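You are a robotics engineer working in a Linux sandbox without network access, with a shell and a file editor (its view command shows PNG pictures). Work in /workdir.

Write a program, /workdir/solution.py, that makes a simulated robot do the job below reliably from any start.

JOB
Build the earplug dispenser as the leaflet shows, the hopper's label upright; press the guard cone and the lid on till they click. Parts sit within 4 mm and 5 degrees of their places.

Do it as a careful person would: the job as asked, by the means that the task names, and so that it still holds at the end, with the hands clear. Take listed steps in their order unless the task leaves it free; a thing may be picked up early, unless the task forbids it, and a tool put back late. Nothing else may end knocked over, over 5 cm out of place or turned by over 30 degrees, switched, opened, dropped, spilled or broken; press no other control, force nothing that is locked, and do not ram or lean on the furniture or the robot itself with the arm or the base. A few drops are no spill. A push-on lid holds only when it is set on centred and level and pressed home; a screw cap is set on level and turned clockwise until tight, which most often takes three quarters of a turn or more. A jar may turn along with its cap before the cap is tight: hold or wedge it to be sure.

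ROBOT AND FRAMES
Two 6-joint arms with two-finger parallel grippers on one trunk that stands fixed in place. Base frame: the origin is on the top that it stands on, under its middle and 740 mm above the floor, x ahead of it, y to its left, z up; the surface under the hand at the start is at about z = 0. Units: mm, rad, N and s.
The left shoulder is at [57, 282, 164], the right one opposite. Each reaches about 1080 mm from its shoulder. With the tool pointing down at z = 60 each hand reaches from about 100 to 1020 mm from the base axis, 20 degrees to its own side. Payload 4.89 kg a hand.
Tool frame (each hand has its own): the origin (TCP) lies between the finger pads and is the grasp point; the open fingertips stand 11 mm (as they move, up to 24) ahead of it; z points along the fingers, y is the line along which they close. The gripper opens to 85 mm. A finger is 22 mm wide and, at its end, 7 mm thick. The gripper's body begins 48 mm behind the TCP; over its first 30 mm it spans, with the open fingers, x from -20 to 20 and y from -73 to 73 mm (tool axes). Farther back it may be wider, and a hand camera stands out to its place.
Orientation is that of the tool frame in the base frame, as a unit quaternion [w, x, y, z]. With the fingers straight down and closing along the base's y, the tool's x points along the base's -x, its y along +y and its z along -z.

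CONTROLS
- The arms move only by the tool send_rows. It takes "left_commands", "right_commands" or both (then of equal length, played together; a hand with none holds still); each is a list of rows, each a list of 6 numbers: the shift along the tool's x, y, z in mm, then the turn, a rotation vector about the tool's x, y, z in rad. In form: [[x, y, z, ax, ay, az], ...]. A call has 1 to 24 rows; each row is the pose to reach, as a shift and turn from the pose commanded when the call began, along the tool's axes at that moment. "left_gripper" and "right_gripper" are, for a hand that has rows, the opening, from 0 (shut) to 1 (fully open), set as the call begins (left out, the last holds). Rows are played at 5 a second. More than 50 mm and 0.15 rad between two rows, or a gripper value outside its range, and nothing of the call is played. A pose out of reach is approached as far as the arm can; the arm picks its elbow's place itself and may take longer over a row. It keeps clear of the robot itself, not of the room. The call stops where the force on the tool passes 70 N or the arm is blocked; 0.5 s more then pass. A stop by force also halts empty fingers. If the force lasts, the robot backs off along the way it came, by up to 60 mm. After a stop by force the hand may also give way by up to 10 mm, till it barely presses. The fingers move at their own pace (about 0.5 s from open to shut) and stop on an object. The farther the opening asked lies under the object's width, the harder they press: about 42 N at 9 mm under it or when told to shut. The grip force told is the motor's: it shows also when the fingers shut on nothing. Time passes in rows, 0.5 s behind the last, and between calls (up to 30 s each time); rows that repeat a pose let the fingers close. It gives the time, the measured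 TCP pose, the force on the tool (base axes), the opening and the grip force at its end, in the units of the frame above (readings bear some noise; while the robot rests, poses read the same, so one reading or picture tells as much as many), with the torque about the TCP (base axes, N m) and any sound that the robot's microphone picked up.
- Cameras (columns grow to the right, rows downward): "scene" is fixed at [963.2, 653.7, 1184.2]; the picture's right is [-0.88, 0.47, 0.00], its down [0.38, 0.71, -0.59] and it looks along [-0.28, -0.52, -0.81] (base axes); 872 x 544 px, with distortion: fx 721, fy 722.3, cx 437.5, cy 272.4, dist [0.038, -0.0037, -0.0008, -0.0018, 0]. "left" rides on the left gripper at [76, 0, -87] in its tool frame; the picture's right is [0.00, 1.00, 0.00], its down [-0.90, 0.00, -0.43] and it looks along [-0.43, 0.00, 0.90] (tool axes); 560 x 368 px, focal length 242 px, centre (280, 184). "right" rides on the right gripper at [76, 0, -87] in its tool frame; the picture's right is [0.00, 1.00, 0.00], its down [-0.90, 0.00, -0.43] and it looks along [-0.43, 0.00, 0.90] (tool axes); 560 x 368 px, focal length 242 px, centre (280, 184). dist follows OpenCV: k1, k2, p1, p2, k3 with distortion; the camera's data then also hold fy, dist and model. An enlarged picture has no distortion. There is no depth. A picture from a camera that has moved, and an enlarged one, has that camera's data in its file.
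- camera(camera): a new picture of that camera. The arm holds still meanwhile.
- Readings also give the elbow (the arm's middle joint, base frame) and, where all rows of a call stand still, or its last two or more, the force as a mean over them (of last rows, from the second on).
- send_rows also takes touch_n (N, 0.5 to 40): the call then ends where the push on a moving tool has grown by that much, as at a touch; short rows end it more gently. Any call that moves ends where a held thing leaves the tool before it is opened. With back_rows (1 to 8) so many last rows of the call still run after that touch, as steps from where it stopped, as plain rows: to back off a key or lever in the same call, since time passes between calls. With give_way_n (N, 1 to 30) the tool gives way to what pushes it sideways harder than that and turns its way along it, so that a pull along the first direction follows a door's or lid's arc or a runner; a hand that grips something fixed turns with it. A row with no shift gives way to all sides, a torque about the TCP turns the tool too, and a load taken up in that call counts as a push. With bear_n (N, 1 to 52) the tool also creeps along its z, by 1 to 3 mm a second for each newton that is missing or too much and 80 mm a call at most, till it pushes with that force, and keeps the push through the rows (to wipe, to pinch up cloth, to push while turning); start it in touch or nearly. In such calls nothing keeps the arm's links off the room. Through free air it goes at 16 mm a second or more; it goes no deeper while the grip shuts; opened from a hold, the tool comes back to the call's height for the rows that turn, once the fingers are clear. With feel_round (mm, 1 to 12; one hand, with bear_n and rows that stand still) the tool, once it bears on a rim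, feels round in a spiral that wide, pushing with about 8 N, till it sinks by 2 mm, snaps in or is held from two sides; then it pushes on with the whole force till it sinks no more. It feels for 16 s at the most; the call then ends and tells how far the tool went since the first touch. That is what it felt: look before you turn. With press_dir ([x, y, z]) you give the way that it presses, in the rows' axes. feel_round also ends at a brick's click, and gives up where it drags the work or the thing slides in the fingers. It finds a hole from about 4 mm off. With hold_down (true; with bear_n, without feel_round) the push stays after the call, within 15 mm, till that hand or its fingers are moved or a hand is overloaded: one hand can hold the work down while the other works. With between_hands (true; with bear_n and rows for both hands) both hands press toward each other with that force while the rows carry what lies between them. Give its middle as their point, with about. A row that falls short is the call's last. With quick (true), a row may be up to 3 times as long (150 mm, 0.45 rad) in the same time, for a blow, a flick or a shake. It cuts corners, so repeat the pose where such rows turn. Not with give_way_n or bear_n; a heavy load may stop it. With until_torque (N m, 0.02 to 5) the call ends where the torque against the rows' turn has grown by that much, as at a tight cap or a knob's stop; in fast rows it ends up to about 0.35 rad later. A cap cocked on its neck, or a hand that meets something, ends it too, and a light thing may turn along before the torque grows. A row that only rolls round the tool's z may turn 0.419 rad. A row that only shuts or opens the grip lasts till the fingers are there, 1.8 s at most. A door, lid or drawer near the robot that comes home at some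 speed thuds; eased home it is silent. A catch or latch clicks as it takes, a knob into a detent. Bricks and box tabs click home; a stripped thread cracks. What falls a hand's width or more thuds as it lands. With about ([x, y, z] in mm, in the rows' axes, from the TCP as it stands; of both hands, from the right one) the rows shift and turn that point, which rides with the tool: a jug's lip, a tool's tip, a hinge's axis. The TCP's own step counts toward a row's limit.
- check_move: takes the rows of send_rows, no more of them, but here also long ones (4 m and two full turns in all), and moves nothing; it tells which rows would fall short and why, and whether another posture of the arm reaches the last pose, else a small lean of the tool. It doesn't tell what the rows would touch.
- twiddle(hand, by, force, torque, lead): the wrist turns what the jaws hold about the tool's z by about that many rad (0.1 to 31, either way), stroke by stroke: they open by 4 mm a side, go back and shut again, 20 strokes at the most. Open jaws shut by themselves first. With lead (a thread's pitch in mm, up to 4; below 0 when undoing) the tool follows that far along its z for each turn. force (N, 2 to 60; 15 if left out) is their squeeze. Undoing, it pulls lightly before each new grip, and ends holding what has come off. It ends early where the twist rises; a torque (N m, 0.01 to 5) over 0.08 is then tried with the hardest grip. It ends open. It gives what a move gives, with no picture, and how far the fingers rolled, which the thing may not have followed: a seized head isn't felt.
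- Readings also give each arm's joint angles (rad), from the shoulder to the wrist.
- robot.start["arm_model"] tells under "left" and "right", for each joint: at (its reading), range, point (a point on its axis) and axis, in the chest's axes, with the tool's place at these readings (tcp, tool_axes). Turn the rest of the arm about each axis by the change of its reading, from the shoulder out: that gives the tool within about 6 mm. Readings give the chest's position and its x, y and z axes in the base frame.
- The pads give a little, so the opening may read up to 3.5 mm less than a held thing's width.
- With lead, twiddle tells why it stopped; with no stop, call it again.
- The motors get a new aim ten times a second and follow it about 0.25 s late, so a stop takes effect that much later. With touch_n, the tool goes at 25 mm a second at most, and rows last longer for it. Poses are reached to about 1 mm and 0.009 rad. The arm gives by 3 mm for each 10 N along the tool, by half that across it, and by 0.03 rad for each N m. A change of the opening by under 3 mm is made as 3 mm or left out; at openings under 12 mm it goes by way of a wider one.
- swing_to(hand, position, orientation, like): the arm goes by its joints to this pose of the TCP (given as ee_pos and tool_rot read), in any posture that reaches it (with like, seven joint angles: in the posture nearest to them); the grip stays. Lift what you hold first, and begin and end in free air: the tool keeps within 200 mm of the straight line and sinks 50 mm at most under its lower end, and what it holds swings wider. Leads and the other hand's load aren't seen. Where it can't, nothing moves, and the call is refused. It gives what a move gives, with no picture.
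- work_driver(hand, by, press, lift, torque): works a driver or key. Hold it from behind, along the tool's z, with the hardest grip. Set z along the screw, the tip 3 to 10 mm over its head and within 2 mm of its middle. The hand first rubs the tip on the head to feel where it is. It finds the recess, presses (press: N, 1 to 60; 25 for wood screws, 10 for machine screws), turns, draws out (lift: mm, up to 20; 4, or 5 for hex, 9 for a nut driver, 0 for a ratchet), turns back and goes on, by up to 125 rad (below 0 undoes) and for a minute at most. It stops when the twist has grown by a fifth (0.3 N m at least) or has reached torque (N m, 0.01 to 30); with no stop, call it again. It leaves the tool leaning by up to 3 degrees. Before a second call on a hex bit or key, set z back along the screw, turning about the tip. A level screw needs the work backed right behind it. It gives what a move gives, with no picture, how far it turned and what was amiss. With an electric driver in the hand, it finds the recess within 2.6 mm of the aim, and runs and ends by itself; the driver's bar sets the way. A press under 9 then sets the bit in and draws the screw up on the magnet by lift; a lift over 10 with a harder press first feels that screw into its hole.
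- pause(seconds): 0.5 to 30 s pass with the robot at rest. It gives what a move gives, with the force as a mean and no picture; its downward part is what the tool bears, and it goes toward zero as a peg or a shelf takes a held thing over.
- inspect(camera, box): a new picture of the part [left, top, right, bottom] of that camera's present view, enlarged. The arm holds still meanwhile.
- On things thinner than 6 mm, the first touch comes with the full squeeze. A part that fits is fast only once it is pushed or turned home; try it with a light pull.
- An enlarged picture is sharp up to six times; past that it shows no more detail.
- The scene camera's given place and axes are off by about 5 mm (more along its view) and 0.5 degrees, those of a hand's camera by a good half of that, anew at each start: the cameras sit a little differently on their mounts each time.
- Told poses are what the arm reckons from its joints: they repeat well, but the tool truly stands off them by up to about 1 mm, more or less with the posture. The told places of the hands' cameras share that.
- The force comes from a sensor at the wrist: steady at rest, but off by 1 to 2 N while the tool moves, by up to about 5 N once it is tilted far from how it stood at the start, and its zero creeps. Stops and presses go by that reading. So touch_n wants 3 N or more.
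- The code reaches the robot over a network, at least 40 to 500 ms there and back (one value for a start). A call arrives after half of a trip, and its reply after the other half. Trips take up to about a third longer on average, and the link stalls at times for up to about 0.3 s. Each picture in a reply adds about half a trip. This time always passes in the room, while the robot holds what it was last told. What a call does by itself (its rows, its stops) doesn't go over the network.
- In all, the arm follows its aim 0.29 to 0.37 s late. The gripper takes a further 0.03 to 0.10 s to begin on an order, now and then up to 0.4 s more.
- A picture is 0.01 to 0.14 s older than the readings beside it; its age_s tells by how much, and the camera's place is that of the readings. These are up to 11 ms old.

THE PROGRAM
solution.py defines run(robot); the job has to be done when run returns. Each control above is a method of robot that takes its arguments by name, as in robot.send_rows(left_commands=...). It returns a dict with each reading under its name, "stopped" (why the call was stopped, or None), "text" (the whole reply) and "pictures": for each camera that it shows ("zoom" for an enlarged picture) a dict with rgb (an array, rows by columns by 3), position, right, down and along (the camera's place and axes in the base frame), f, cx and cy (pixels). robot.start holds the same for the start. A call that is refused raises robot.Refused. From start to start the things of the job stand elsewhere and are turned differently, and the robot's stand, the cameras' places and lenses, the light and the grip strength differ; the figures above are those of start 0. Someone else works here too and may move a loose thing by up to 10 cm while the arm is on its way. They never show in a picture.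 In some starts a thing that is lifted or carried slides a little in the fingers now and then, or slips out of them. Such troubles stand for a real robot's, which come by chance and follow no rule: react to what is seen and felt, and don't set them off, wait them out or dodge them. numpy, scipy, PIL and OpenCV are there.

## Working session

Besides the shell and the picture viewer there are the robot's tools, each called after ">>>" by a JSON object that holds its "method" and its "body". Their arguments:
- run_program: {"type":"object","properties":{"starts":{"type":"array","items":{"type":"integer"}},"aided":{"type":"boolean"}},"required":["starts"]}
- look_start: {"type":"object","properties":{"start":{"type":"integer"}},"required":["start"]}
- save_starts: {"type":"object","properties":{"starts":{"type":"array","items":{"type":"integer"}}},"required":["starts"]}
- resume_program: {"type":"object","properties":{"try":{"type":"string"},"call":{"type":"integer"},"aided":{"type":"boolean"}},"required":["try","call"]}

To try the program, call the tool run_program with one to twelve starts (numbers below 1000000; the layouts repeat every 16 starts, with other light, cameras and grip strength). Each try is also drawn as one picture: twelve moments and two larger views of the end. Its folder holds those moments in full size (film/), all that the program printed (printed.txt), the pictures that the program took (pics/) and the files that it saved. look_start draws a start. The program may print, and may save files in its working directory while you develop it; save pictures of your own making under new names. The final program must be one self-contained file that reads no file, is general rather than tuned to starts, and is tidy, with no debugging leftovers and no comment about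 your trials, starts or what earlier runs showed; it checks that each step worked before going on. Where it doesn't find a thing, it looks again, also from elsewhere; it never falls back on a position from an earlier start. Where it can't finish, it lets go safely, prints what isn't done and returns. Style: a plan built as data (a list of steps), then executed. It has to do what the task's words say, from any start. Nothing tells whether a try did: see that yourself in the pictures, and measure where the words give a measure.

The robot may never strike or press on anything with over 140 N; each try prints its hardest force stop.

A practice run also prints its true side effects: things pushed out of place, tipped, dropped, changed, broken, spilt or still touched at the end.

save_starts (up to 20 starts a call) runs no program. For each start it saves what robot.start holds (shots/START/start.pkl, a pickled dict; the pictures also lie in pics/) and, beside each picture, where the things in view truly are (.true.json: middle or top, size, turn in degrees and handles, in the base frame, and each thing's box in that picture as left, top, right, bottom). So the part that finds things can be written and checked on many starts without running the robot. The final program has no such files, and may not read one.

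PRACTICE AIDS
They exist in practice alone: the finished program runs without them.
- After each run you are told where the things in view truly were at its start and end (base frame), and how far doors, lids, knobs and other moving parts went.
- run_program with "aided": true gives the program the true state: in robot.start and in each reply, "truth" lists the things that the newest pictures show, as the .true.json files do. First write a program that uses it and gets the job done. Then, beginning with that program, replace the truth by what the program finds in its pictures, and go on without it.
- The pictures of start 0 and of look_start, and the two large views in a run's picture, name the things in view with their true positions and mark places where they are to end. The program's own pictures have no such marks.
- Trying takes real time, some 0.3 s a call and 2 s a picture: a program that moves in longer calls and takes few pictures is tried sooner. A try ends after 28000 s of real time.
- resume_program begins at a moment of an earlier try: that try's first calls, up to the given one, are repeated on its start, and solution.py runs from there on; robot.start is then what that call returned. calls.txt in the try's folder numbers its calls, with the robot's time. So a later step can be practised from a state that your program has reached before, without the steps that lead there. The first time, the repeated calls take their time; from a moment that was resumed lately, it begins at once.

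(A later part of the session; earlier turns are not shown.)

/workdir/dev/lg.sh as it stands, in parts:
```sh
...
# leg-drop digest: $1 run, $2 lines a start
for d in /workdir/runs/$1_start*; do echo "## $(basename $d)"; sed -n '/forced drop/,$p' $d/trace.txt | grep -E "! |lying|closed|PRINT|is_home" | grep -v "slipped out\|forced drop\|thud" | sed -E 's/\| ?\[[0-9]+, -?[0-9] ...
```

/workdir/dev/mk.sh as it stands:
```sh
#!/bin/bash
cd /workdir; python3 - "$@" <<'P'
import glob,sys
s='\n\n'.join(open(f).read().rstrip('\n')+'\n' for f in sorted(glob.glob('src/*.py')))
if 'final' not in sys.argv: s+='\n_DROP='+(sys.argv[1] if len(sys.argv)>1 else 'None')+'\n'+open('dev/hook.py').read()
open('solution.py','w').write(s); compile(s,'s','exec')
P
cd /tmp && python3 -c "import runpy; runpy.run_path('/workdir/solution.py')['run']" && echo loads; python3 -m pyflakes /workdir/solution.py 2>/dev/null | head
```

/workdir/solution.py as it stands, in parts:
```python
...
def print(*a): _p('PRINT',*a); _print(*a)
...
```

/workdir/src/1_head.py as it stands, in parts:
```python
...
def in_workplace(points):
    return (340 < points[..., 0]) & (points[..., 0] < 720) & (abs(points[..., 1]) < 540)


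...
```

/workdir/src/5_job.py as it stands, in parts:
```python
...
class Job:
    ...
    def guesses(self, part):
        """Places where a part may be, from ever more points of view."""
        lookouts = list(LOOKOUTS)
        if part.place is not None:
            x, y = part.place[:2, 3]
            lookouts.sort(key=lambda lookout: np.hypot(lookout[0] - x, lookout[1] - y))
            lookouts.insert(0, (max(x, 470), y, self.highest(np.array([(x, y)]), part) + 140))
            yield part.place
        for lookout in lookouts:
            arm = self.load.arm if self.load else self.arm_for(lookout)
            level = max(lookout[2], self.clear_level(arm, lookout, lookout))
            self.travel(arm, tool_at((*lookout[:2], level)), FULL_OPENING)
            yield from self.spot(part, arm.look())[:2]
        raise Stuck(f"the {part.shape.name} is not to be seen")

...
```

>>> {"method": "run_program", "body": {"starts": [32,34,36,41,46], "aided": true}}

```text
start 32: the program ran to its end; ended at 714 s after 264 calls; force stops 0; side effects: disp hopper on the floor; picture: runs/032_start32/film.png
truly, at the start (base frame, mm): dispenser foot middle [502.0, -23.0, 18.0], turned -25.0 degrees; dispenser leg middle [567.0, -385.0, 49.0], turned 95.0 degrees; dispenser leg middle [562.0, -325.0, 49.0], turned 95.0 degrees; dispenser leg middle [556.0, -266.0, 49.0], turned 95.0 degrees; catch dish middle [470.0, -257.0, 16.0], turned 95.0 degrees; wheel housing middle [409.0, -365.0, 32.0], turned 95.0 degrees; metering wheel middle [545.0, 206.0, 18.0], turned 87.0 degrees; clear hopper middle [441.0, 334.0, 52.0], turned -44.0 degrees; guard cone middle [551.0, 315.0, 18.0], turned 87.0 degrees; hopper lid middle [426.0, 211.0, 21.0],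 turned 87.0 degrees; leg tray middle [476.0, -318.0, 12.0], turned 95.0 degrees; hopper tray middle [478.0, 264.0, 6.0], turned 87.0 degrees; leaflet middle [189.0, -82.0, 133.0], turned 87.0 degrees
truly, at the end (base frame, mm): dispenser foot middle [502.0, -23.0, 18.0], turned -25.0 degrees; dispenser leg middle [534.0, -69.0, 59.0], turned 100.0 degrees; dispenser leg middle [526.0, 27.0, 59.0], turned 130.0 degrees; dispenser leg middle [447.0, -28.0, 59.0], turned 100.0 degrees; catch dish middle [503.0, -23.0, 26.0], turned 5.0 degrees; wheel housing middle [492.0, -24.0, 116.0], turned 95.0 degrees; metering wheel middle [503.0, -23.0, 118.0], turned 94.0 degrees; clear hopper middle [2264.0, 115.0, -698.0], turned 25.0 degrees; guard cone middle [502.0, -23.0, 146.0], turned 82.0 degrees; hopper lid middle [426.0, 211.0, 21.0], turned 87.0 degrees; leg tray middle [476.0, -318.0, 12.0], turned 95.0 degrees; hopper tray middle [478.0, 264.0, 6.0], turned 87.0 degrees; leaflet middle [208.0, -90.0, 133.0], turned 92.0 degrees
The catch dish: it slipped out of the fingers.
The metering wheel: it slipped out of the fingers.
The hopper: it slipped out of the fingers.
The build is not finished: the hopper is not to be seen.
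Not put in: hopper, lid.

start 34: the program ran to its end; ended at 679 s after 279 calls; force stops 0; side effects: none; picture: runs/032_start34/film.png
truly, at the start (base frame, mm): dispenser foot middle [573.0, -3.0, 18.0], turned 70.0 degrees; dispenser leg middle [599.0, -386.0, 49.0], turned 97.0 degrees; dispenser leg middle [592.0, -326.0, 49.0], turned 97.0 degrees; dispenser leg middle [584.0, -267.0, 49.0], turned 97.0 degrees; catch dish middle [497.0, -261.0, 16.0], turned 97.0 degrees; wheel housing middle [441.0, -371.0, 32.0], turned 97.0 degrees; metering wheel middle [585.0, 188.0, 18.0], turned 80.0 degrees; clear hopper middle [499.0, 334.0, 52.0], turned 18.0 degrees; guard cone middle [604.0, 296.0, 18.0], turned 80.0 degrees; hopper lid middle [467.0, 208.0, 21.0], turned 80.0 degrees; hopper tray middle [526.0, 255.0, 6.0], turned 80.0 degrees; leg tray middle [505.0, -323.0, 12.0], turned 97.0 degrees
truly, at the end (base frame, mm): dispenser foot middle [573.0, -3.0, 18.0], turned 70.0 degrees; dispenser leg middle [520.0, 16.0, 59.0], turned 99.0 degrees; dispenser leg middle [616.0, 33.0, 59.0], turned 128.0 degrees; dispenser leg middle [582.0, -59.0, 59.0], turned 99.0 degrees; catch dish middle [573.0, -3.0, 26.0], turned 77.0 degrees; wheel housing middle [563.0, 0.0, 116.0], turned 70.0 degrees; metering wheel middle [573.0, -4.0, 118.0], turned 70.0 degrees; clear hopper middle [573.0, -4.0, 166.0], turned 16.0 degrees; guard cone middle [573.0, -4.0, 146.0], turned 79.0 degrees; hopper lid middle [573.0, -4.0, 223.0], turned 79.0 degrees; leg tray middle [505.0, -323.0, 12.0], turned 97.0 degrees; hopper tray middle [526.0, 255.0, 6.0], turned 80.0 degrees; leaflet middle [222.0, -94.0, 133.0], turned 90.0 degrees
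The catch dish: it slipped out of the fingers.
The metering wheel: it slipped out of the fingers.
The hopper: it slipped out of the fingers.
The dispenser is built.

start 36: the program ran to its end; ended at 594 s after 200 calls; force stops 0; side effects: none; picture: runs/032_start36/film.png
truly, at the start (base frame, mm): dispenser foot middle [604.0, 29.0, 18.0], turned -144.0 degrees; dispenser leg middle [634.0, -335.0, 49.0], turned 106.0 degrees; dispenser leg middle [617.0, -277.0, 49.0], turned 106.0 degrees; dispenser leg middle [600.0, -220.0, 49.0], turned 106.0 degrees; catch dish middle [514.0, -227.0, 16.0], turned 106.0 degrees; wheel housing middle [475.0, -345.0, 32.0], turned 106.0 degrees; metering wheel middle [572.0, 222.0, 18.0], turned 80.0 degrees; clear hopper middle [474.0, 371.0, 52.0], turned 53.0 degrees; guard cone middle [591.0, 330.0, 18.0], turned 80.0 degrees; hopper lid middle [454.0, 242.0, 21.0], turned 80.0 degrees; leg tray middle [531.0, -287.0, 12.0], turned 106.0 degrees; hopper tray middle [513.0, 289.0, 6.0], turned 80.0 degrees; leaflet middle [206.0, 94.0, 133.0], turned 95.0 degrees
truly, at the end (base frame, mm): dispenser foot middle [604.0, 29.0, 18.0], turned -144.0 degrees; dispenser leg middle [548.0, 23.0, 59.0], turned 132.0 degrees; dispenser leg middle [636.0, -16.0, 59.0], turned 102.0 degrees; dispenser leg middle [627.0, 80.0, 59.0], turned 112.0 degrees; catch dish middle [604.0, 29.0, 26.0], turned 81.0 degrees; wheel housing middle [593.0, 28.0, 116.0], turned 96.0 degrees; metering wheel middle [537.0, 139.0, 17.0], turned 61.0 degrees; clear hopper middle [474.0, 371.0, 52.0], turned 53.0 degrees; guard cone middle [591.0, 330.0, 18.0], turned 80.0 degrees; hopper lid middle [454.0, 242.0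, 21.0], turned 80.0 degrees; hopper tray middle [513.0, 289.0, 6.0], turned 80.0 degrees; leg tray middle [531.0, -287.0, 12.0], turned 106.0 degrees; leaflet middle [206.0, 94.0, 133.0], turned 95.0 degrees
The catch dish: it slipped out of the fingers.
The metering wheel: it slipped out of the fingers.
The build is not finished: the metering wheel is not to be seen.
Not put in: metering wheel, guard cone, hopper, lid.

start 41: the program ran to its end; ended at 595 s after 269 calls; force stops 0; side effects: none; picture: runs/032_start41/film.png
truly, at the start (base frame, mm): dispenser foot middle [608.0, -22.0, 18.0], turned -166.0 degrees; dispenser leg middle [634.0, -381.0, 49.0], turned 94.0 degrees; dispenser leg middle [630.0, -321.0, 49.0], turned 94.0 degrees; dispenser leg middle [626.0, -262.0, 49.0], turned 94.0 degrees; catch dish middle [540.0, -251.0, 16.0], turned 94.0 degrees; wheel housing middle [477.0, -357.0, 32.0], turned 94.0 degrees; metering wheel middle [584.0, 175.0, 18.0], turned 83.0 degrees; clear hopper middle [462.0, 298.0, 52.0], turned 83.0 degrees; guard cone middle [568.0, 302.0, 18.0], turned 119.0 degrees; hopper lid middle [464.0, 189.0, 21.0], turned 83.0 degrees; hopper tray middle [521.0, 238.0, 6.0], turned 83.0 degrees; leg tray middle [545.0, -312.0, 12.0], turned 94.0 degrees
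truly, at the end (base frame, mm): dispenser foot middle [608.0, -22.0, 18.0], turned -166.0 degrees; dispenser leg middle [621.0, -77.0, 59.0], turned 106.0 degrees; dispenser leg middle [554.0, -7.0, 59.0], turned 129.0 degrees; dispenser leg middle [648.0, 16.0, 59.0], turned 128.0 degrees; catch dish middle [608.0, -23.0, 26.0], turned 4.0 degrees; wheel housing middle [597.0, -20.0, 116.0], turned 73.0 degrees; metering wheel middle [607.0, -23.0, 118.0], turned 73.0 degrees; clear hopper middle [608.0, -23.0, 166.0], turned 88.0 degrees; guard cone middle [607.0, -23.0, 146.0], turned 102.0 degrees; hopper lid middle [608.0, -23.0, 223.0], turned 86.0 degrees; leg tray middle [545.0, -312.0, 12.0], turned 94.0 degrees; hopper tray middle [521.0, 238.0, 6.0], turned 83.0 degrees; leaflet middle [215.0, -15.0, 133.0], turned 98.0 degrees
The catch dish: it slipped out of the fingers.
The metering wheel: it slipped out of the fingers.
The hopper: it slipped out of the fingers.
The dispenser is built.

start 46: the program ran to its end; ended at 695 s after 274 calls; force stops 0; side effects: none; picture: runs/032_start46/film.png
truly, at the start (base frame, mm): dispenser foot middle [513.0, -45.0, 18.0], turned -147.0 degrees; dispenser leg middle [651.0, -380.0, 49.0], turned 90.0 degrees; dispenser leg middle [652.0, -320.0, 49.0], turned 90.0 degrees; dispenser leg middle [652.0, -260.0, 49.0], turned 90.0 degrees; catch dish middle [567.0, -243.0, 16.0], turned 90.0 degrees; wheel housing middle [496.0, -344.0, 32.0], turned 90.0 degrees; metering wheel middle [593.0, 181.0, 18.0], turned 89.0 degrees; clear hopper middle [477.0, 310.0, 52.0], turned -92.0 degrees; guard cone middle [595.0, 291.0, 18.0], turned 89.0 degrees; hopper lid middle [473.0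, 183.0, 21.0], turned 89.0 degrees; leg tray middle [567.0, -305.0, 12.0], turned 90.0 degrees; hopper tray middle [524.0, 238.0, 6.0], turned 89.0 degrees; leaflet middle [237.0, -30.0, 133.0], turned 97.0 degrees
truly, at the end (base frame, mm): dispenser foot middle [513.0, -45.0, 18.0], turned -147.0 degrees; dispenser leg middle [543.0, -92.0, 59.0], turned 94.0 degrees; dispenser leg middle [457.0, -48.0, 59.0], turned 124.0 degrees; dispenser leg middle [538.0, 5.0, 59.0], turned 127.0 degrees; catch dish middle [513.0, -45.0, 26.0], turned 30.0 degrees; wheel housing middle [502.0, -45.0, 116.0], turned 93.0 degrees; metering wheel middle [512.0, -45.0, 118.0], turned 93.0 degrees; clear hopper middle [512.0, -45.0, 166.0], turned -89.0 degrees; guard cone middle [512.0, -45.0, 146.0], turned 91.0 degrees; hopper lid middle [512.0, -45.0, 223.0], turned 91.0 degrees; hopper tray middle [524.0, 238.0, 6.0], turned 89.0 degrees; leg tray middle [567.0, -305.0, 12.0], turned 90.0 degrees; leaflet middle [237.0, -30.0, 133.0], turned 97.0 degrees
The catch dish: it slipped out of the fingers.
The metering wheel: it slipped out of the fingers.
The hopper: it slipped out of the fingers.
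The dispenser is built.
```

```bash
cd /workdir && for d in runs/032_start*; do echo "## $d"; grep -E "! |PRINT|closed" $d/trace.txt | grep -v "heard: snap\|slipped out\|thud\|for 12$\|for 8$\|for 18$\|for 26$" | sed -E 's/ +/ /g; s/, /,/g; s/\.0//g; s/; the commanded.*//' | cut -c1-110 | head -20; done; echo; sed -n '/now metering wheel/,$p' runs/032_start36/trace.txt | sed -E 's/ +/ /g; s/, /,/g; s/TRUE.*//' | cut -c1-130 | head -24
```

```text
## runs/032_start32
 105 #29 closed 56 for 58
 111 #35 ! forced drop at [493,-90,146] row 6 of 9
 111 #35 ! now catch dish [479,-97,22] t36 y56
 171 #49 closed 58.1 for 58
 387 #160 closed 22 for 22
 390 #165 ! forced drop at [545,206,86] row 1 of 6
 390 #165 ! now metering wheel [545,206,18] t0 y86
 416 #174 closed 22 for 22
 508 #218 closed 4.5 for 4.2
 515 #224 ! forced drop at [484,115,272] row 9 of 13
 515 #224 ! now hopper [1393,145,-698] t90 y178
 701 #262 PRINT The build is not finished: the hopper is not to be seen.
 714 #264 PRINT Not put in: hopper,lid.
## runs/032_start34
 110 #29 closed 58.1 for 58
 113 #34 ! forced drop at [497,-261,145] row 5 of 5
 113 #34 ! now catch dish [494,-244,16] t0 y97
 170 #48 closed 57.7 for 58
 411 #160 closed 21.4 for 22
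 420 #169 ! forced drop at [573,-3,189] row 5 of 7
 420 #169 ! now metering wheel [573,-3,118] t0 y66
 457 #179 closed 21.4 for 22
 553 #223 closed 4.3 for 4.2
 564 #230 ! forced drop at [572,37,258] row 5 of 7
 564 #230 ! now hopper [573,-3,166] t0 y16
 598 #242 closed 4.3 for 4.2
 679 #279 PRINT The dispenser is built.
## runs/032_start36
 112 #28 closed 56.4 for 58
 122 #35 ! forced drop at [605,28,82] row 14 of 16
 122 #35 ! now catch dish [604,29,26] t0 y80
 168 #46 closed 57.3 for 58
 417 #157 closed 21.6 for 22
 424 #163 ! forced drop at [594,94,213] row 5 of 11
 424 #163 ! now metering wheel [537,139,17] t152 y61
 586 #199 PRINT The build is not finished: the metering wheel is not to be seen.
 594 #200 PRINT Not put in: metering wheel,guard cone,hopper,lid.
## runs/032_start41
 104 #28 closed 57.5 for 58
 112 #35 ! forced drop at [608,-23,107] row 8 of 16
 112 #35 ! now catch dish [608,-23,26] t0 y64
 151 #44 closed 57.5 for 58
 358 #153 closed 21.6 for 22
 360 #158 ! forced drop at [585,175,172] row 4 of 6
 360 #158 ! now metering wheel [584,175,18] t0 y80
 390 #168 closed 21.6 for 22
 479 #212 closed 4.1 for 4.2
 489 #219 ! forced drop at [606,18,256] row 5 of 7
 489 #219 ! now hopper [608,-23,166] t0 y88
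 522 #232 closed 4.3 for 4.2
 595 #269 PRINT The dispenser is built.
## runs/032_start46
 112 #28 closed 56.7 for 58
 118 #34 ! forced drop at [558,-210,146] row 2 of 8
 118 #34 ! now catch dish [558,-170,19] t20 y87
 176 #48 closed 57.9 for 58
 418 #157 closed 21.9 for 22
 425 #163 ! forced drop at [582,150,207] row 2 of 12
 425 #163 ! now metering wheel [582,151,22] t6 y89
 460 #174 closed 21.9 for 22
 563 #218 closed 4.5 for 4.2
 575 #225 ! forced drop at [510,-4,256] row 5 of 7
 575 #225 ! now hopper [512,-45,166] t0 y-88
 610 #237 closed 4.5 for 4.2
 695 #274 PRINT The dispenser is built.

 424 #163 ! now metering wheel [537,139,17] t152 y61
 432 #164 ~ true in-hand change [49.6,53.8,170.3] tilt 152 open 0.0 at [537.0,139.0,17.0]
 434 #165 PRINT The metering wheel: it slipped out of the fingers.
 440 #168 v50 metering wheel 0.04 [594.7,90.1,-9.8] t[1.4,-1.1] y8.4 moved 14.5 
 448 #170 v51 cands metering wheel [(0.53,[536,135,4],0),(0.21,[522,157,4],0),(0.2,[550,114,4],0)]
 448 #170 v51 cands metering wheel [(0.57,[536,138,7],16),(0.48,[533,137,27],27),(0.23,[532,110,118],34)]
 462 #172 v52 metering wheel 0.25 [535.6,139.0,14.9] t[-1.8,-15.1] y3.1 moved 7.5 
 468 #174 v53 metering wheel 0.22 [534.7,135.6,15.6] t[-2.6,-2.1] y3.0 moved 11.7 
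 474 #176 v54 cands metering wheel [(0.4,[536,134,4],0),(0.25,[523,155,4],0)]
 474 #176 v54 cands metering wheel [(0.46,[537,140,29],32),(0.39,[536,135,-8],12),(0.2,[534,127,117],5)]
 488 #178 v55 metering wheel 0.31 [536.9,139.2,16.8] t[-6.0,-29.6] y4.5 moved 12.3 
 512 #185 v56 metering wheel 0.21 [534.5,135.1,12.5] t[-0.7,-0.6] y3.8 moved 8.6 
 522 #188 v57 cands metering wheel [(0.22,[537,133,4],0)]
 522 #188 v57 cands metering wheel [(0.23,[507,85,123],12),(0.22,[485,97,131],5)]
 539 #191 v58 cands metering wheel [(0.22,[536,133,4],0)]
 550 #193 v59 cands metering wheel [(0.24,[545,121,4],0)]
 550 #193 v59 cands metering wheel [(0.22,[506,194,119],25)]
 586 #199 PRINT The build is not finished: the metering wheel is not to be seen.
 594 #200 PRINT Not put in: metering wheel,guard cone,hopper,lid.
 594 #200 end,cpu 173
```

```bash
cd /workdir && dev/mk.sh "dict(shapes=['wheel housing','guard cone','lid'],calls=[2,3,3,4],most=3)"
```

```text
loads
```

>>> {"method": "run_program", "body": {"starts": [33,37,40,43], "aided": true}}

```text
start 33: the program ran to its end; ended at 880 s after 382 calls; force stops 0; side effects: none; picture: runs/033_start33/film.png
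truly, at the start (base frame, mm): dispenser foot middle [628.0, -88.0, 18.0], turned 41.0 degrees; dispenser leg middle [597.0, -468.0, 49.0], turned 79.0 degrees; dispenser leg middle [608.0, -409.0, 49.0], turned 79.0 degrees; dispenser leg middle [619.0, -350.0, 49.0], turned 79.0 degrees; catch dish middle [539.0, -317.0, 16.0], turned 79.0 degrees; wheel housing middle [451.0, -404.0, 32.0], turned 79.0 degrees; metering wheel middle [621.0, 146.0, 18.0], turned 90.0 degrees; clear hopper middle [487.0, 254.0, 52.0], turned 90.0 degrees; guard cone middle [586.0, 256.0, 18.0], turned 63.0 degrees; hopper lid middle [501.0, 146.0, 21.0], turned 90.0 degrees; hopper tray middle [552.0, 202.0, 6.0], turned 90.0 degrees; leaflet middle [216.0, -62.0, 133.0], turned 80.0 degrees; leg tray middle [527.0, -378.0, 12.0], turned 79.0 degrees
truly, at the end (base frame, mm): dispenser foot middle [628.0, -88.0, 18.0], turned 41.0 degrees; dispenser leg middle [609.0, -141.0, 59.0], turned 57.0 degrees; dispenser leg middle [683.0, -78.0, 59.0], turned 78.0 degrees; dispenser leg middle [592.0, -45.0, 59.0], turned 49.0 degrees; catch dish middle [627.0, -88.0, 26.0], turned 105.0 degrees; wheel housing middle [621.0, -80.0, 116.0], turned 41.0 degrees; metering wheel middle [628.0, -87.0, 118.0], turned 101.0 degrees; clear hopper middle [628.0, -88.0, 166.0], turned 90.0 degrees; guard cone middle [628.0, -88.0, 146.0], turned 31.0 degrees; hopper lid middle [557.0, 4.0, 17.0], turned -55.0 degrees; leg tray middle [527.0, -378.0, 12.0], turned 79.0 degrees; hopper tray middle [552.0, 203.0, 6.0], turned 90.0 degrees; leaflet middle [248.0, -77.0, 133.0], turned 89.0 degrees
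The catch dish: it slipped out of the fingers.
The wheel housing: it slipped out of the fingers.
The metering wheel: it did not stay in its seat.
The guard cone: it slipped out of the fingers.
The lid: it slipped out of the fingers.
The build is not finished: the lid is not to be seen.
Not put in: lid.

start 37: the program ran to its end; ended at 627 s after 263 calls; force stops 0; side effects: none; picture: runs/033_start37/film.png
truly, at the start (base frame, mm): dispenser foot middle [505.0, -35.0, 18.0], turned -3.0 degrees; dispenser leg middle [604.0, -367.0, 49.0], turned 84.0 degrees; dispenser leg middle [610.0, -307.0, 49.0], turned 84.0 degrees; dispenser leg middle [616.0, -247.0, 49.0], turned 84.0 degrees; catch dish middle [533.0, -222.0, 16.0], turned 84.0 degrees; wheel housing middle [453.0, -317.0, 32.0], turned 84.0 degrees; metering wheel middle [575.0, 170.0, 18.0], turned 72.0 degrees; clear hopper middle [500.0, 331.0, 52.0], turned 158.0 degrees; guard cone middle [590.0, 282.0, 18.0], turned -102.0 degrees; hopper lid middle [461.0, 207.0, 21.0], turned 72.0 degrees; leg tray middle [527.0, -284.0, 12.0], turned 84.0 degrees; hopper tray middle [526.0, 244.0, 6.0], turned 72.0 degrees
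truly, at the end (base frame, mm): dispenser foot middle [505.0, -35.0, 18.0], turned -3.0 degrees; dispenser leg middle [552.0, -66.0, 59.0], turned 80.0 degrees; dispenser leg middle [508.0, 21.0, 59.0], turned 50.0 degrees; dispenser leg middle [455.0, -60.0, 59.0], turned 73.0 degrees; catch dish middle [505.0, -35.0, 26.0], turned 110.0 degrees; wheel housing middle [496.0, -40.0, 116.0], turned 117.0 degrees; metering wheel middle [505.0, -36.0, 118.0], turned 57.0 degrees; clear hopper middle [505.0, -35.0, 166.0], turned 155.0 degrees; guard cone middle [505.0, -35.0, 146.0], turned -106.0 degrees; hopper lid middle [505.0, -35.0, 223.0], turned 70.0 degrees; leg tray middle [527.0, -284.0, 12.0], turned 84.0 degrees; hopper tray middle [526.0, 244.0, 6.0], turned 72.0 degrees; leaflet middle [219.0, 49.0, 133.0], turned 91.0 degrees
The wheel housing: it slipped out of the fingers.
The guard cone: it slipped out of the fingers.
The dispenser is built.

start 40: the program ran to its end; ended at 565 s after 269 calls; force stops 0; side effects: none; picture: runs/033_start40/film.png
truly, at the start (base frame, mm): dispenser foot middle [545.0, 8.0, 18.0], turned 162.0 degrees; dispenser leg middle [596.0, -345.0, 49.0], turned 76.0 degrees; dispenser leg middle [611.0, -286.0, 49.0], turned 76.0 degrees; dispenser leg middle [625.0, -228.0, 49.0], turned 76.0 degrees; catch dish middle [547.0, -191.0, 16.0], turned 76.0 degrees; wheel housing middle [454.0, -273.0, 32.0], turned 76.0 degrees; metering wheel middle [615.0, 186.0, 18.0], turned 84.0 degrees; clear hopper middle [492.0, 306.0, 52.0], turned 84.0 degrees; guard cone middle [598.0, 299.0, 18.0], turned -95.0 degrees; hopper lid middle [496.0, 197.0, 21.0], turned 84.0 degrees; leg tray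 middle [532.0, -251.0, 12.0], turned 76.0 degrees; hopper tray middle [551.0, 248.0, 6.0], turned 84.0 degrees; leaflet middle [214.0, 47.0, 133.0], turned 97.0 degrees
truly, at the end (base frame, mm): dispenser foot middle [545.0, 8.0, 18.0], turned 162.0 degrees; dispenser leg middle [600.0, 19.0, 59.0], turned 78.0 degrees; dispenser leg middle [528.0, -45.0, 59.0], turned 56.0 degrees; dispenser leg middle [508.0, 50.0, 59.0], turned 58.0 degrees; catch dish middle [545.0, 8.0, 26.0], turned 88.0 degrees; wheel housing middle [538.0, 16.0, 116.0], turned 42.0 degrees; metering wheel middle [546.0, 8.0, 118.0], turned 102.0 degrees; clear hopper middle [546.0, 8.0, 166.0], turned 86.0 degrees; guard cone middle [545.0, 8.0, 146.0], turned -89.0 degrees; hopper lid middle [546.0, 8.0, 223.0], turned 85.0 degrees; leg tray middle [532.0, -251.0, 12.0], turned 76.0 degrees; hopper tray middle [551.0, 248.0, 6.0], turned 84.0 degrees; leaflet middle [216.0, 47.0, 133.0], turned 97.0 degrees
The wheel housing: it slipped out of the fingers.
The guard cone: it slipped out of the fingers.
The lid: it slipped out of the fingers.
The dispenser is built.

start 43: the program ran to its end; ended at 549 s after 258 calls; force stops 0; side effects: none; picture: runs/033_start43/film.png
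truly, at the start (base frame, mm): dispenser foot middle [526.0, -32.0, 18.0], turned 141.0 degrees; dispenser leg middle [588.0, -391.0, 49.0], turned 79.0 degrees; dispenser leg middle [600.0, -332.0, 49.0], turned 79.0 degrees; dispenser leg middle [611.0, -273.0, 49.0], turned 79.0 degrees; catch dish middle [531.0, -240.0, 16.0], turned 79.0 degrees; wheel housing middle [442.0, -326.0, 32.0], turned 79.0 degrees; metering wheel middle [598.0, 216.0, 18.0], turned 90.0 degrees; clear hopper middle [463.0, 323.0, 52.0], turned 90.0 degrees; guard cone middle [598.0, 326.0, 18.0], turned 90.0 degrees; hopper lid middle [478.0, 215.0, 21.0], turned 90.0 degrees; leg tray middle [519.0, -301.0, 12.0], turned 79.0 degrees; hopper tray middle [528.0, 271.0, 6.0], turned 90.0 degrees; leaflet middle [210.0, 22.0, 133.0], turned 91.0 degrees
truly, at the end (base frame, mm): dispenser foot middle [526.0, -32.0, 18.0], turned 141.0 degrees; dispenser leg middle [491.0, -75.0, 59.0], turned 81.0 degrees; dispenser leg middle [507.0, 21.0, 59.0], turned 51.0 degrees; dispenser leg middle [581.0, -41.0, 59.0], turned 80.0 degrees; catch dish middle [526.0, -31.0, 26.0], turned 69.0 degrees; wheel housing middle [523.0, -22.0, 116.0], turned 20.0 degrees; metering wheel middle [526.0, -31.0, 118.0], turned 81.0 degrees; clear hopper middle [527.0, -31.0, 166.0], turned 90.0 degrees; guard cone middle [526.0, -32.0, 146.0], turned 90.0 degrees; hopper lid middle [527.0, -31.0, 223.0], turned 90.0 degrees; leg tray middle [519.0, -301.0, 12.0], turned 79.0 degrees; hopper tray middle [528.0, 271.0, 6.0], turned 90.0 degrees; leaflet middle [210.0, 22.0, 133.0], turned 91.0 degrees
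The wheel housing: it slipped out of the fingers.
The guard cone: it slipped out of the fingers.
The dispenser is built.
```

```bash
cd /workdir && for d in runs/033_start*; do echo "## $d"; grep -E "! |PRINT" $d/trace.txt | grep -v "heard: snap\|slipped out\|thud" | sed -E 's/ +/ /g; s/, /,/g; s/\.0//g; s/; the commanded.*//' | cut -c1-110 | head -20; done; echo; sed -n '/== metering wheel/,/== guard/p' runs/033_start33/trace.txt | sed -E 's/ +/ /g; s/, /,/g' | cut -c1-170 | head -24;  sed -n '/== lid/,$p' runs/033_start37/trace.txt | sed -E 's/ +/ /g; s/, /,/g' | cut -c1-170 | head -16
```

```text
## runs/033_start33
 109 #32 ! send_rows stopped in row 10 (right hand): the held thing left the tool
 318 #141 ! forced drop at [491,-348,177] row 3 of 16
 318 #141 ! now wheel housing [482,-345,32] t0 y71
 388 #168 ! send_rows stopped in row 4 (right hand): it sank and bears again,or is held from two sides
 442 #196 PRINT The metering wheel: it did not stay in its seat.
 513 #234 ! forced drop at [627,-88,188] row 6 of 7
 513 #234 ! now guard cone [628,-88,147] t0 y32
 655 #305 ! forced drop at [596,-30,284] row 7 of 13
 655 #305 ! now lid [550,16,20] t146 y-42
 873 #380 PRINT The build is not finished: the lid is not to be seen.
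 880 #382 PRINT Not put in: lid.
## runs/033_start37
 301 #124 ! forced drop at [503,-47,186] row 10 of 14
 301 #124 ! now wheel housing [494,-52,132] t0 y115
 437 #183 ! forced drop at [506,-35,216] row 15 of 15
 437 #183 ! now guard cone [505,-35,147] t0 y-106
 592 #251 ! forced drop at [506,-35,258] row 4 of 7
 592 #251 ! now lid [505,-34,224] t0 y69
 627 #263 PRINT The dispenser is built.
## runs/033_start40
 263 #123 ! forced drop at [465,-276,95] row 1 of 5
 263 #123 ! now wheel housing [454,-274,32] t0 y77
 388 #182 ! forced drop at [581,203,207] row 4 of 14
 388 #182 ! now guard cone [581,203,18] t0 y-94
 510 #243 ! forced drop at [496,196,86] row 1 of 8
 510 #243 ! now lid [495,197,21] t0 y83
 565 #269 PRINT The dispenser is built.
## runs/033_start43
 265 #123 ! forced drop at [452,-328,95] row 1 of 5
 265 #123 ! now wheel housing [442,-326,32] t0 y78
 389 #182 ! forced drop at [526,-32,216] row 15 of 16
 389 #182 ! now guard cone [526,-31,147] t0 y91
 518 #246 ! forced drop at [525,-32,258] row 5 of 7
 518 #246 ! now lid [527,-31,224] t0 y91
 549 #258 PRINT The dispenser is built.

 394 #173 == metering wheel
 405 #177 v55 metering wheel 0.88 [621.1,146.0,4.4] t[0.1,0.1] y-30.3 moved 2.7 TRUE [621,146,18] t0 y90
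 410 #180 v56 metering wheel 0.81 [621.4,146.0,4.3] t[0.0,-0.0] y-30.3 moved 0.3 TRUE [621,146,18] t0 y90
 412 #181 closed 22.0 for 22
 414 #183 v57 held metering wheel 0.76 [621.0,146.1,33.3] t[0.1,0.0] y-30.3 change [-0.1,-0.0,0.0] [0.0,0.1,0.0] TRUE [621,146,47] t0 y90
 421 #186 v58 held metering wheel 0.78 [627.9,-87.7,178.9] t[-0.2,0.1] y-19.9 change [-0.0,-0.0,0.0] [-0.0,0.0,0.0] TRUE [628,-88,193] t0 y100
 421 #187 v59 wheel housing 0.65 [627.7,-87.9,88.2] t[0.0,0.0] y-79.4 moved 0.2 TRUE [621,-80,116] t0 y41
 426 #189 v60 held metering wheel 0.52 [627.7,-87.5,150.0] t[-0.1,0.1] y-20.9 change [0.0,-0.0,-0.5] [-0.1,0.1,1.5] TRUE [628,-87,164] t0 y95
 436 #191 is_home True [0.1,-0.7,-0.0] t[0.1,-0.0] y0.0
 442 #196 v61 metering wheel 0.88 [627.1,-88.1,104.2] t[0.0,-0.0] y-24.0 moved 0.7 TRUE [627,-88,118] t0 y96
 442 #196 PRINT The metering wheel: it did not stay in its seat.
 450 #199 v62 metering wheel 0.84 [627.3,-88.3,104.1] t[0.0,-0.1] y-24.3 moved 0.3 TRUE [627,-88,118] t0 y96
 456 #202 v63 metering wheel 0.77 [627.4,-88.5,104.2] t[0.1,0.0] y-24.2 moved 0.2 TRUE [627,-88,118] t0 y96
 459 #203 closed 21.1 for 22
 460 #205 v64 held metering wheel 0.75 [627.5,-88.1,127.1] t[0.1,-0.5] y-23.2 change [-0.2,-0.2,7.1] [-0.4,0.2,-0.9] TRUE [628,-88,141] t1 y97
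 465 #208 v65 held metering wheel 0.76 [627.8,-88.6,177.9] t[-0.4,-0.1] y-19.7 change [-0.1,-0.0,0.3] [-0.1,-0.2,-0.1] TRUE [628,-88,192] t1 y101
 465 #209 v66 wheel housing 0.62 [627.5,-88.2,88.0] t[0.1,0.0] y-79.8 moved 0.4 TRUE [621,-80,116] t0 y40
 470 #211 v67 held metering wheel 0.75 [627.6,-88.5,150.5] t[0.1,0.3] y-19.7 change [0.0,0.0,-0.1] [0.1,0.1,-0.1] TRUE [628,-88,165] t0 y101
 481 #213 is_home True [0.9,0.8,-0.4] t[-0.2,-0.3] y0.1
 486 #218 v68 metering wheel 0.85 [628.1,-87.5,104.4] t[0.0,-0.1] y-19.5 moved 0.9 TRUE [628,-88,118] t0 y101
 486 #218 == guard cone
 561 #234 == lid
 573 #238 v73 lid 0.76 [461.2,206.6,4.4] t[0.0,0.0] y-0.0 moved 7.7 TRUE [461,207,21] t0 y72
 579 #241 v74 lid 0.70 [461.2,206.7,4.1] t[0.1,0.1] y-0.0 moved 0.3 TRUE [461,207,21] t0 y72
 582 #242 closed 25.6 for 26
 584 #244 v75 held lid 0.69 [460.9,206.8,34.0] t[0.1,0.0] y-0.0 change [-0.1,0.1,0.1] [0.0,0.1,0.0] TRUE [461,207,50] t0 y72
 592 #247 v76 held lid 0.64 [503.7,-35.2,248.5] t[-0.3,0.4] y-3.7 change [-0.0,0.0,-0.0] [0.0,-0.1,-0.0] TRUE [504,-35,265] t0 y68
 592 #248 v77 hopper 0.65 [505.5,-35.0,118.2] t[0.1,0.1] y-3.4 moved 0.5 TRUE [505,-35,166] t0 y155
 592 #251 ! forced drop at [506.0,-35.0,258.0] row 4 of 7
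 592 #251 ! now lid [505,-34,224] t0 y69
 603 #252 ~ true in-hand change [0.5,0.1,11.0] tilt 0 open 25.6 at [505.0,-34.0,224.0]
 603 #253 v78 held lid 0.66 [505.7,-34.4,207.6] t[0.0,-0.0] y-3.7 change [-0.3,0.1,11.3] [0.4,-0.1,0.0] TRUE [505,-34,224] t0 y69
 606 #255 v79 held lid 0.64 [505.5,-35.1,218.8] t[-0.0,0.0] y-3.1 change [0.0,0.0,-0.0] [0.0,-0.0,-0.0] TRUE [505,-35,235] t0 y70
 612 #256 is_home True [0.5,-0.4,1.4] t[-0.0,0.0] y0.3
 614 #257 ! send_rows heard: snap
 622 #262 v80 lid 0.72 [505.8,-34.7,206.3] t[0.1,0.1] y-3.4 moved 0.5 TRUE [505,-35,223] t0 y70
 627 #263 PRINT The dispenser is built.
```

```bash
cd /workdir && sed -i 's/raise Stuck(f"the {part.shape.name} is not to be seen")/raise Stuck(f"the {part.shape.name} cannot be found or reached")/' src/5_job.py && dev/mk.sh final && awk 'length>100{print FILENAME": "FNR}' solution.py; grep -n "open(\|_DROP\|hook\|truth\|pickle" solution.py; python3 - <<'P'
import ast,collections,re
s=open('/workdir/solution.py').read(); t=ast.parse(s)
defs=[n.name for n in ast.walk(t) if isinstance(n,(ast.FunctionDef,ast.ClassDef))]+[x.id for n in t.body if isinstance(n,ast.Assign) for tg in n.targets for x in ast.walk(tg) if isinstance(x,ast.Name)]
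print('unused:',[d for d in set(defs) if len(re.findall(r'\b'+d+r'\b',s))<2]); print(len(s.splitlines()),'lines')
P
sed -n '/^def in_workplace/,/^FINGERS/p' solution.py; sed -n '/    def spot/,/    def survey/p;/    def grip_lying/,/    def check_hold/p;/    def carry_out/,/    def build/p' solution.py
```

```text
loads
unused: ['__post_init__']
1183 lines
def in_workplace(points):
    return (340 < points[..., 0]) & (points[..., 0] < 720) & (abs(points[..., 1]) < 540)


FINGERS_DOWN = pose(turn=(0, np.pi, 0))
    def spot(self, part, view):
        """Where a wide picture suggests that a part is, likeliest first."""
        self.blot_others(part, view)
        level, yaw = (0 if part.built else TRAY_FLOOR), 0
        if part.built and part.place is not None:
            level, yaw = part.place[2, 3], yaw_of(part.place)
        below = upright((*view.tool[:2, 3], 0), yaw)
        cover = [(self.load.part.shape, self.load.part.place)] if self.load else []
        found = candidates(part.shape, view, [raised(below, level)], 200, cover, 5)
        if part.shape is LEG:
            others = [(p.shape, p.place) for p in self.around(part)]
            found.append(lying_leg(view, view.tool[:3, 3], 160, others))
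            if not part.fell_from:
                found += candidates(RACKED_LEG, view, [raised(below, level)], 200, cover, 5)
        elif part.fell_from:
            levels = np.arange(2, self.highest(below[None, :2, 3], part) + 10, 8)
            found += candidates(part.shape, view, [raised(below, z) for z in levels], 80,
                                count=6, leaning=True)
        twins = [p.place for p in self.around(part) if p.shape is part.shape]
        return [place for score, place in sorted(found, key=lambda pair: -pair[0])
                if score > GLIMPSED and in_workplace(place[:3, 3])
                and all(apart(place, twin) > 10 for twin in twins)]

    def guesses(self, part):
        """Places where a part may be, from ever more points of view."""
        lookouts = list(LOOKOUTS)
        if part.place is not None:
            x, y = part.place[:2, 3]
            lookouts.sort(key=lambda lookout: np.hypot(lookout[0] - x, lookout[1] - y))
            lookouts.insert(0, (max(x, 470), y, self.highest(np.array([(x, y)]), part) + 140))
            yield part.place
        for lookout in lookouts:
            arm = self.load.arm if self.load else self.arm_for(lookout)
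            level = max(lookout[2], self.clear_level(arm, lookout, lookout))
            self.travel(arm, tool_at((*lookout[:2], level)), FULL_OPENING)
            yield from self.spot(part, arm.look())[:2]
        raise Stuck(f"the {part.shape.name} cannot be found or reached")

    def survey(self):
    def grip_lying(self, arm, step, part):
        """Grip a lying leg by one of its ends; returns whether that worked."""
        middle = apply(part.place, LEG.middle)
        level = self.clear_level(arm, middle, middle)
        lookout = tool_at((middle[0] + 30, middle[1], level))
        self.travel(arm, lookout, step.grip.opening)
        view = arm.look(hull(LEG, part.place, 60))
        score, place = lying_leg(view, middle, 30, self.cover(part))
        ends = [place, place @ LEG.overturned] if score > GLIMPSED else []
        for end in sorted(ends, key=lambda end: abs(tool_yaw(end @ CROSSWISE))):
            tool = end @ CROSSWISE
            if crowding(raised(tool, 12), 0, self.around(part)):
                continue
            self.move(arm, raised(tool, level - tool[2, 3]), opening=step.grip.width + 14)
            if not self.move(arm, raised(tool, 20), step=5, touch_n=6):
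                self.move(arm, raised(tool, -5), step=1.5, touch_n=4)
                self.move(arm, raised(arm.tool, 2))
                if self.close_on(arm, step.grip):
                    part.place = raised(end, arm.position[2] - tool[2, 3])
                    return True
            self.move(arm, raised(tool, level - tool[2, 3]), rest=0)
            self.move(arm, lookout)
        return False

    def close_on(self, arm, grip):
        """Shut the fingers; returns whether they hold a thing of the right width."""
        arm.grip(0)
        holds = max(1, grip.width - 3.5) < arm.opening < grip.width + 2
        if not holds:
            arm.grip(grip.opening)
        return holds

    def pick_up(self, step, part):
        """Find a part, grip it and lift it."""
        for guess in self.guesses(part):
            part.place, arm = guess, self.arm_for(guess[:3, 3])
            if (self.grip_lying if lies(guess) else self.grip_standing)(arm, step, part):
                break
        place, part.fell_from = levelled(part.place), 0.0
        self.load = Load(arm, part, inv(arm.tool) @ place, arm.opening, place)
        self.move(arm, raised(arm.tool, 30), step=10, rest=3)

    def hand_over(self, grip):
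        """Turn a leg that is held crosswise upright, and pass it to the other hand."""
        load, giver, taker = self.load, self.load.arm, self.other(self.load.arm)
        place = upright(MEETING)
        self.travel(giver, tool_at(MEETING))
        self.carry(upright(MEETING, -giver.sign * np.pi / 4))
        tool = place @ grip.frame(0)
        self.move(taker, raised(tool, 80), opening=grip.opening + 20)
        if self.move(taker, tool, step=5, touch_n=6, rest=3) or not self.close_on(taker, grip):
            self.move(taker, raised(tool, 80))
            raise Mishap("the other hand did not get hold of it")
        giver.grip(grip.opening)
        self.load = Load(taker, load.part, inv(taker.tool) @ place, taker.opening,
                         upright(load.source[:3, 3]))
        self.move(giver, giver.tool @ pose((0, 0, -100)))
        self.park(giver)

    def check_hold(self):
    def carry_out(self, step, part):
        """Do one step of the plan, anew after a mishap."""
        base = next(p for p in self.parts if p.shape is step.base)
        self.left.heard = self.right.heard = ""
        for _ in range(ATTEMPTS):
            try:
                if not self.load:
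                    self.pick_up(step, part)
                if lies(self.load.hold):
                    self.hand_over(step.grip)
                self.check_hold()
                goal = self.insert(step, base)
                self.check_seat(self.let_go(), step, part, goal)
                return
            except Mishap as mishap:
                print(f"The {step.shape.name}: {mishap}.")
                seat = base.place @ pose(step.seat)
                if part.fell_from and apart(seat, part.place) < 15:
                    part.place = upright(seat[:3, 3], yaw_of(part.place))
        raise Stuck(f"the {step.shape.name} could not be put in")

    def build(self):
```

```bash
cd /workdir && python3 - <<'P'
f='src/1_head.py'; s=open(f).read()
s=s.replace('def in_workplace(points):\n','def in_workplace(points):\n    """Which points are on the part of the table where the things of the job can be."""\n')
open(f,'w').write(s)
P
dev/mk.sh final; for f in runs/0{15,16,17,18,19,20,21,23,29}_start*/trace.txt; do grep -q "forced" $f && continue; n=$(sed -n '/== catch/,$p' $f | grep -c cands); [ $n -gt 0 ] && echo "$f $n $(sed -n '/== catch/,$p' $f | grep -B1 -m1 cands | head -1 | sed -E 's/ +/ /g' | cut -c1-110)"; done
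```

```text
loads
runs/018_start52/trace.txt 2  276 #129 v40 wheel housing 0.17 [479.4, -338.8, 32.2] t[-1.1, -0.6] y-14.2 moved 3.7 TRUE 
runs/018_start62/trace.txt 2  118 #36 v12 catch dish 0.11 [512.4, -51.6, 10.2] t[-0.2, -0.9] y-6.6 moved 8.0 TRUE 
runs/019_start65/trace.txt 1  329 #136 v44 metering wheel 0.89 [621.0, 146.6, 4.4] t[0.2, 0.1] y-30.2 moved 1.2 TRUE 
runs/019_start67/trace.txt 1  277 #114 v37 wheel housing 0.09 [475.8, -418.0, 3.6] t[-0.6, -1.0] y-26.8 moved 10.7 TRUE 
runs/019_start72/trace.txt 2  145 #43 v13 catch dish 0.24 [551.4, 6.3, 8.2] t[-0.8, 0.6] y12.2 moved 3.6 TRUE 
runs/019_start74/trace.txt 1  391 #159 v52 guard cone 0.05 [616.4, 263.4, 4.2] t[-0.3, -0.4] y-0.0 moved 2.8 TRUE 
runs/020_start83/trace.txt 1  352 #135 v44 metering wheel 0.88 [575.6, 109.9, 4.1] t[0.1, -0.1] y8.6 moved 4.1 TRUE 
runs/020_start85/trace.txt 1  439 #203 v65 lid 0.08 [452.1, 194.0, 3.1] t[-0.9, 0.7] y-0.0 moved 13.5 TRUE 
runs/029_start1/trace.txt 6  416 #183 closed 4.5 for 2.5
runs/029_start19/trace.txt 6  409 #185 closed 4.5 for 2.5
```

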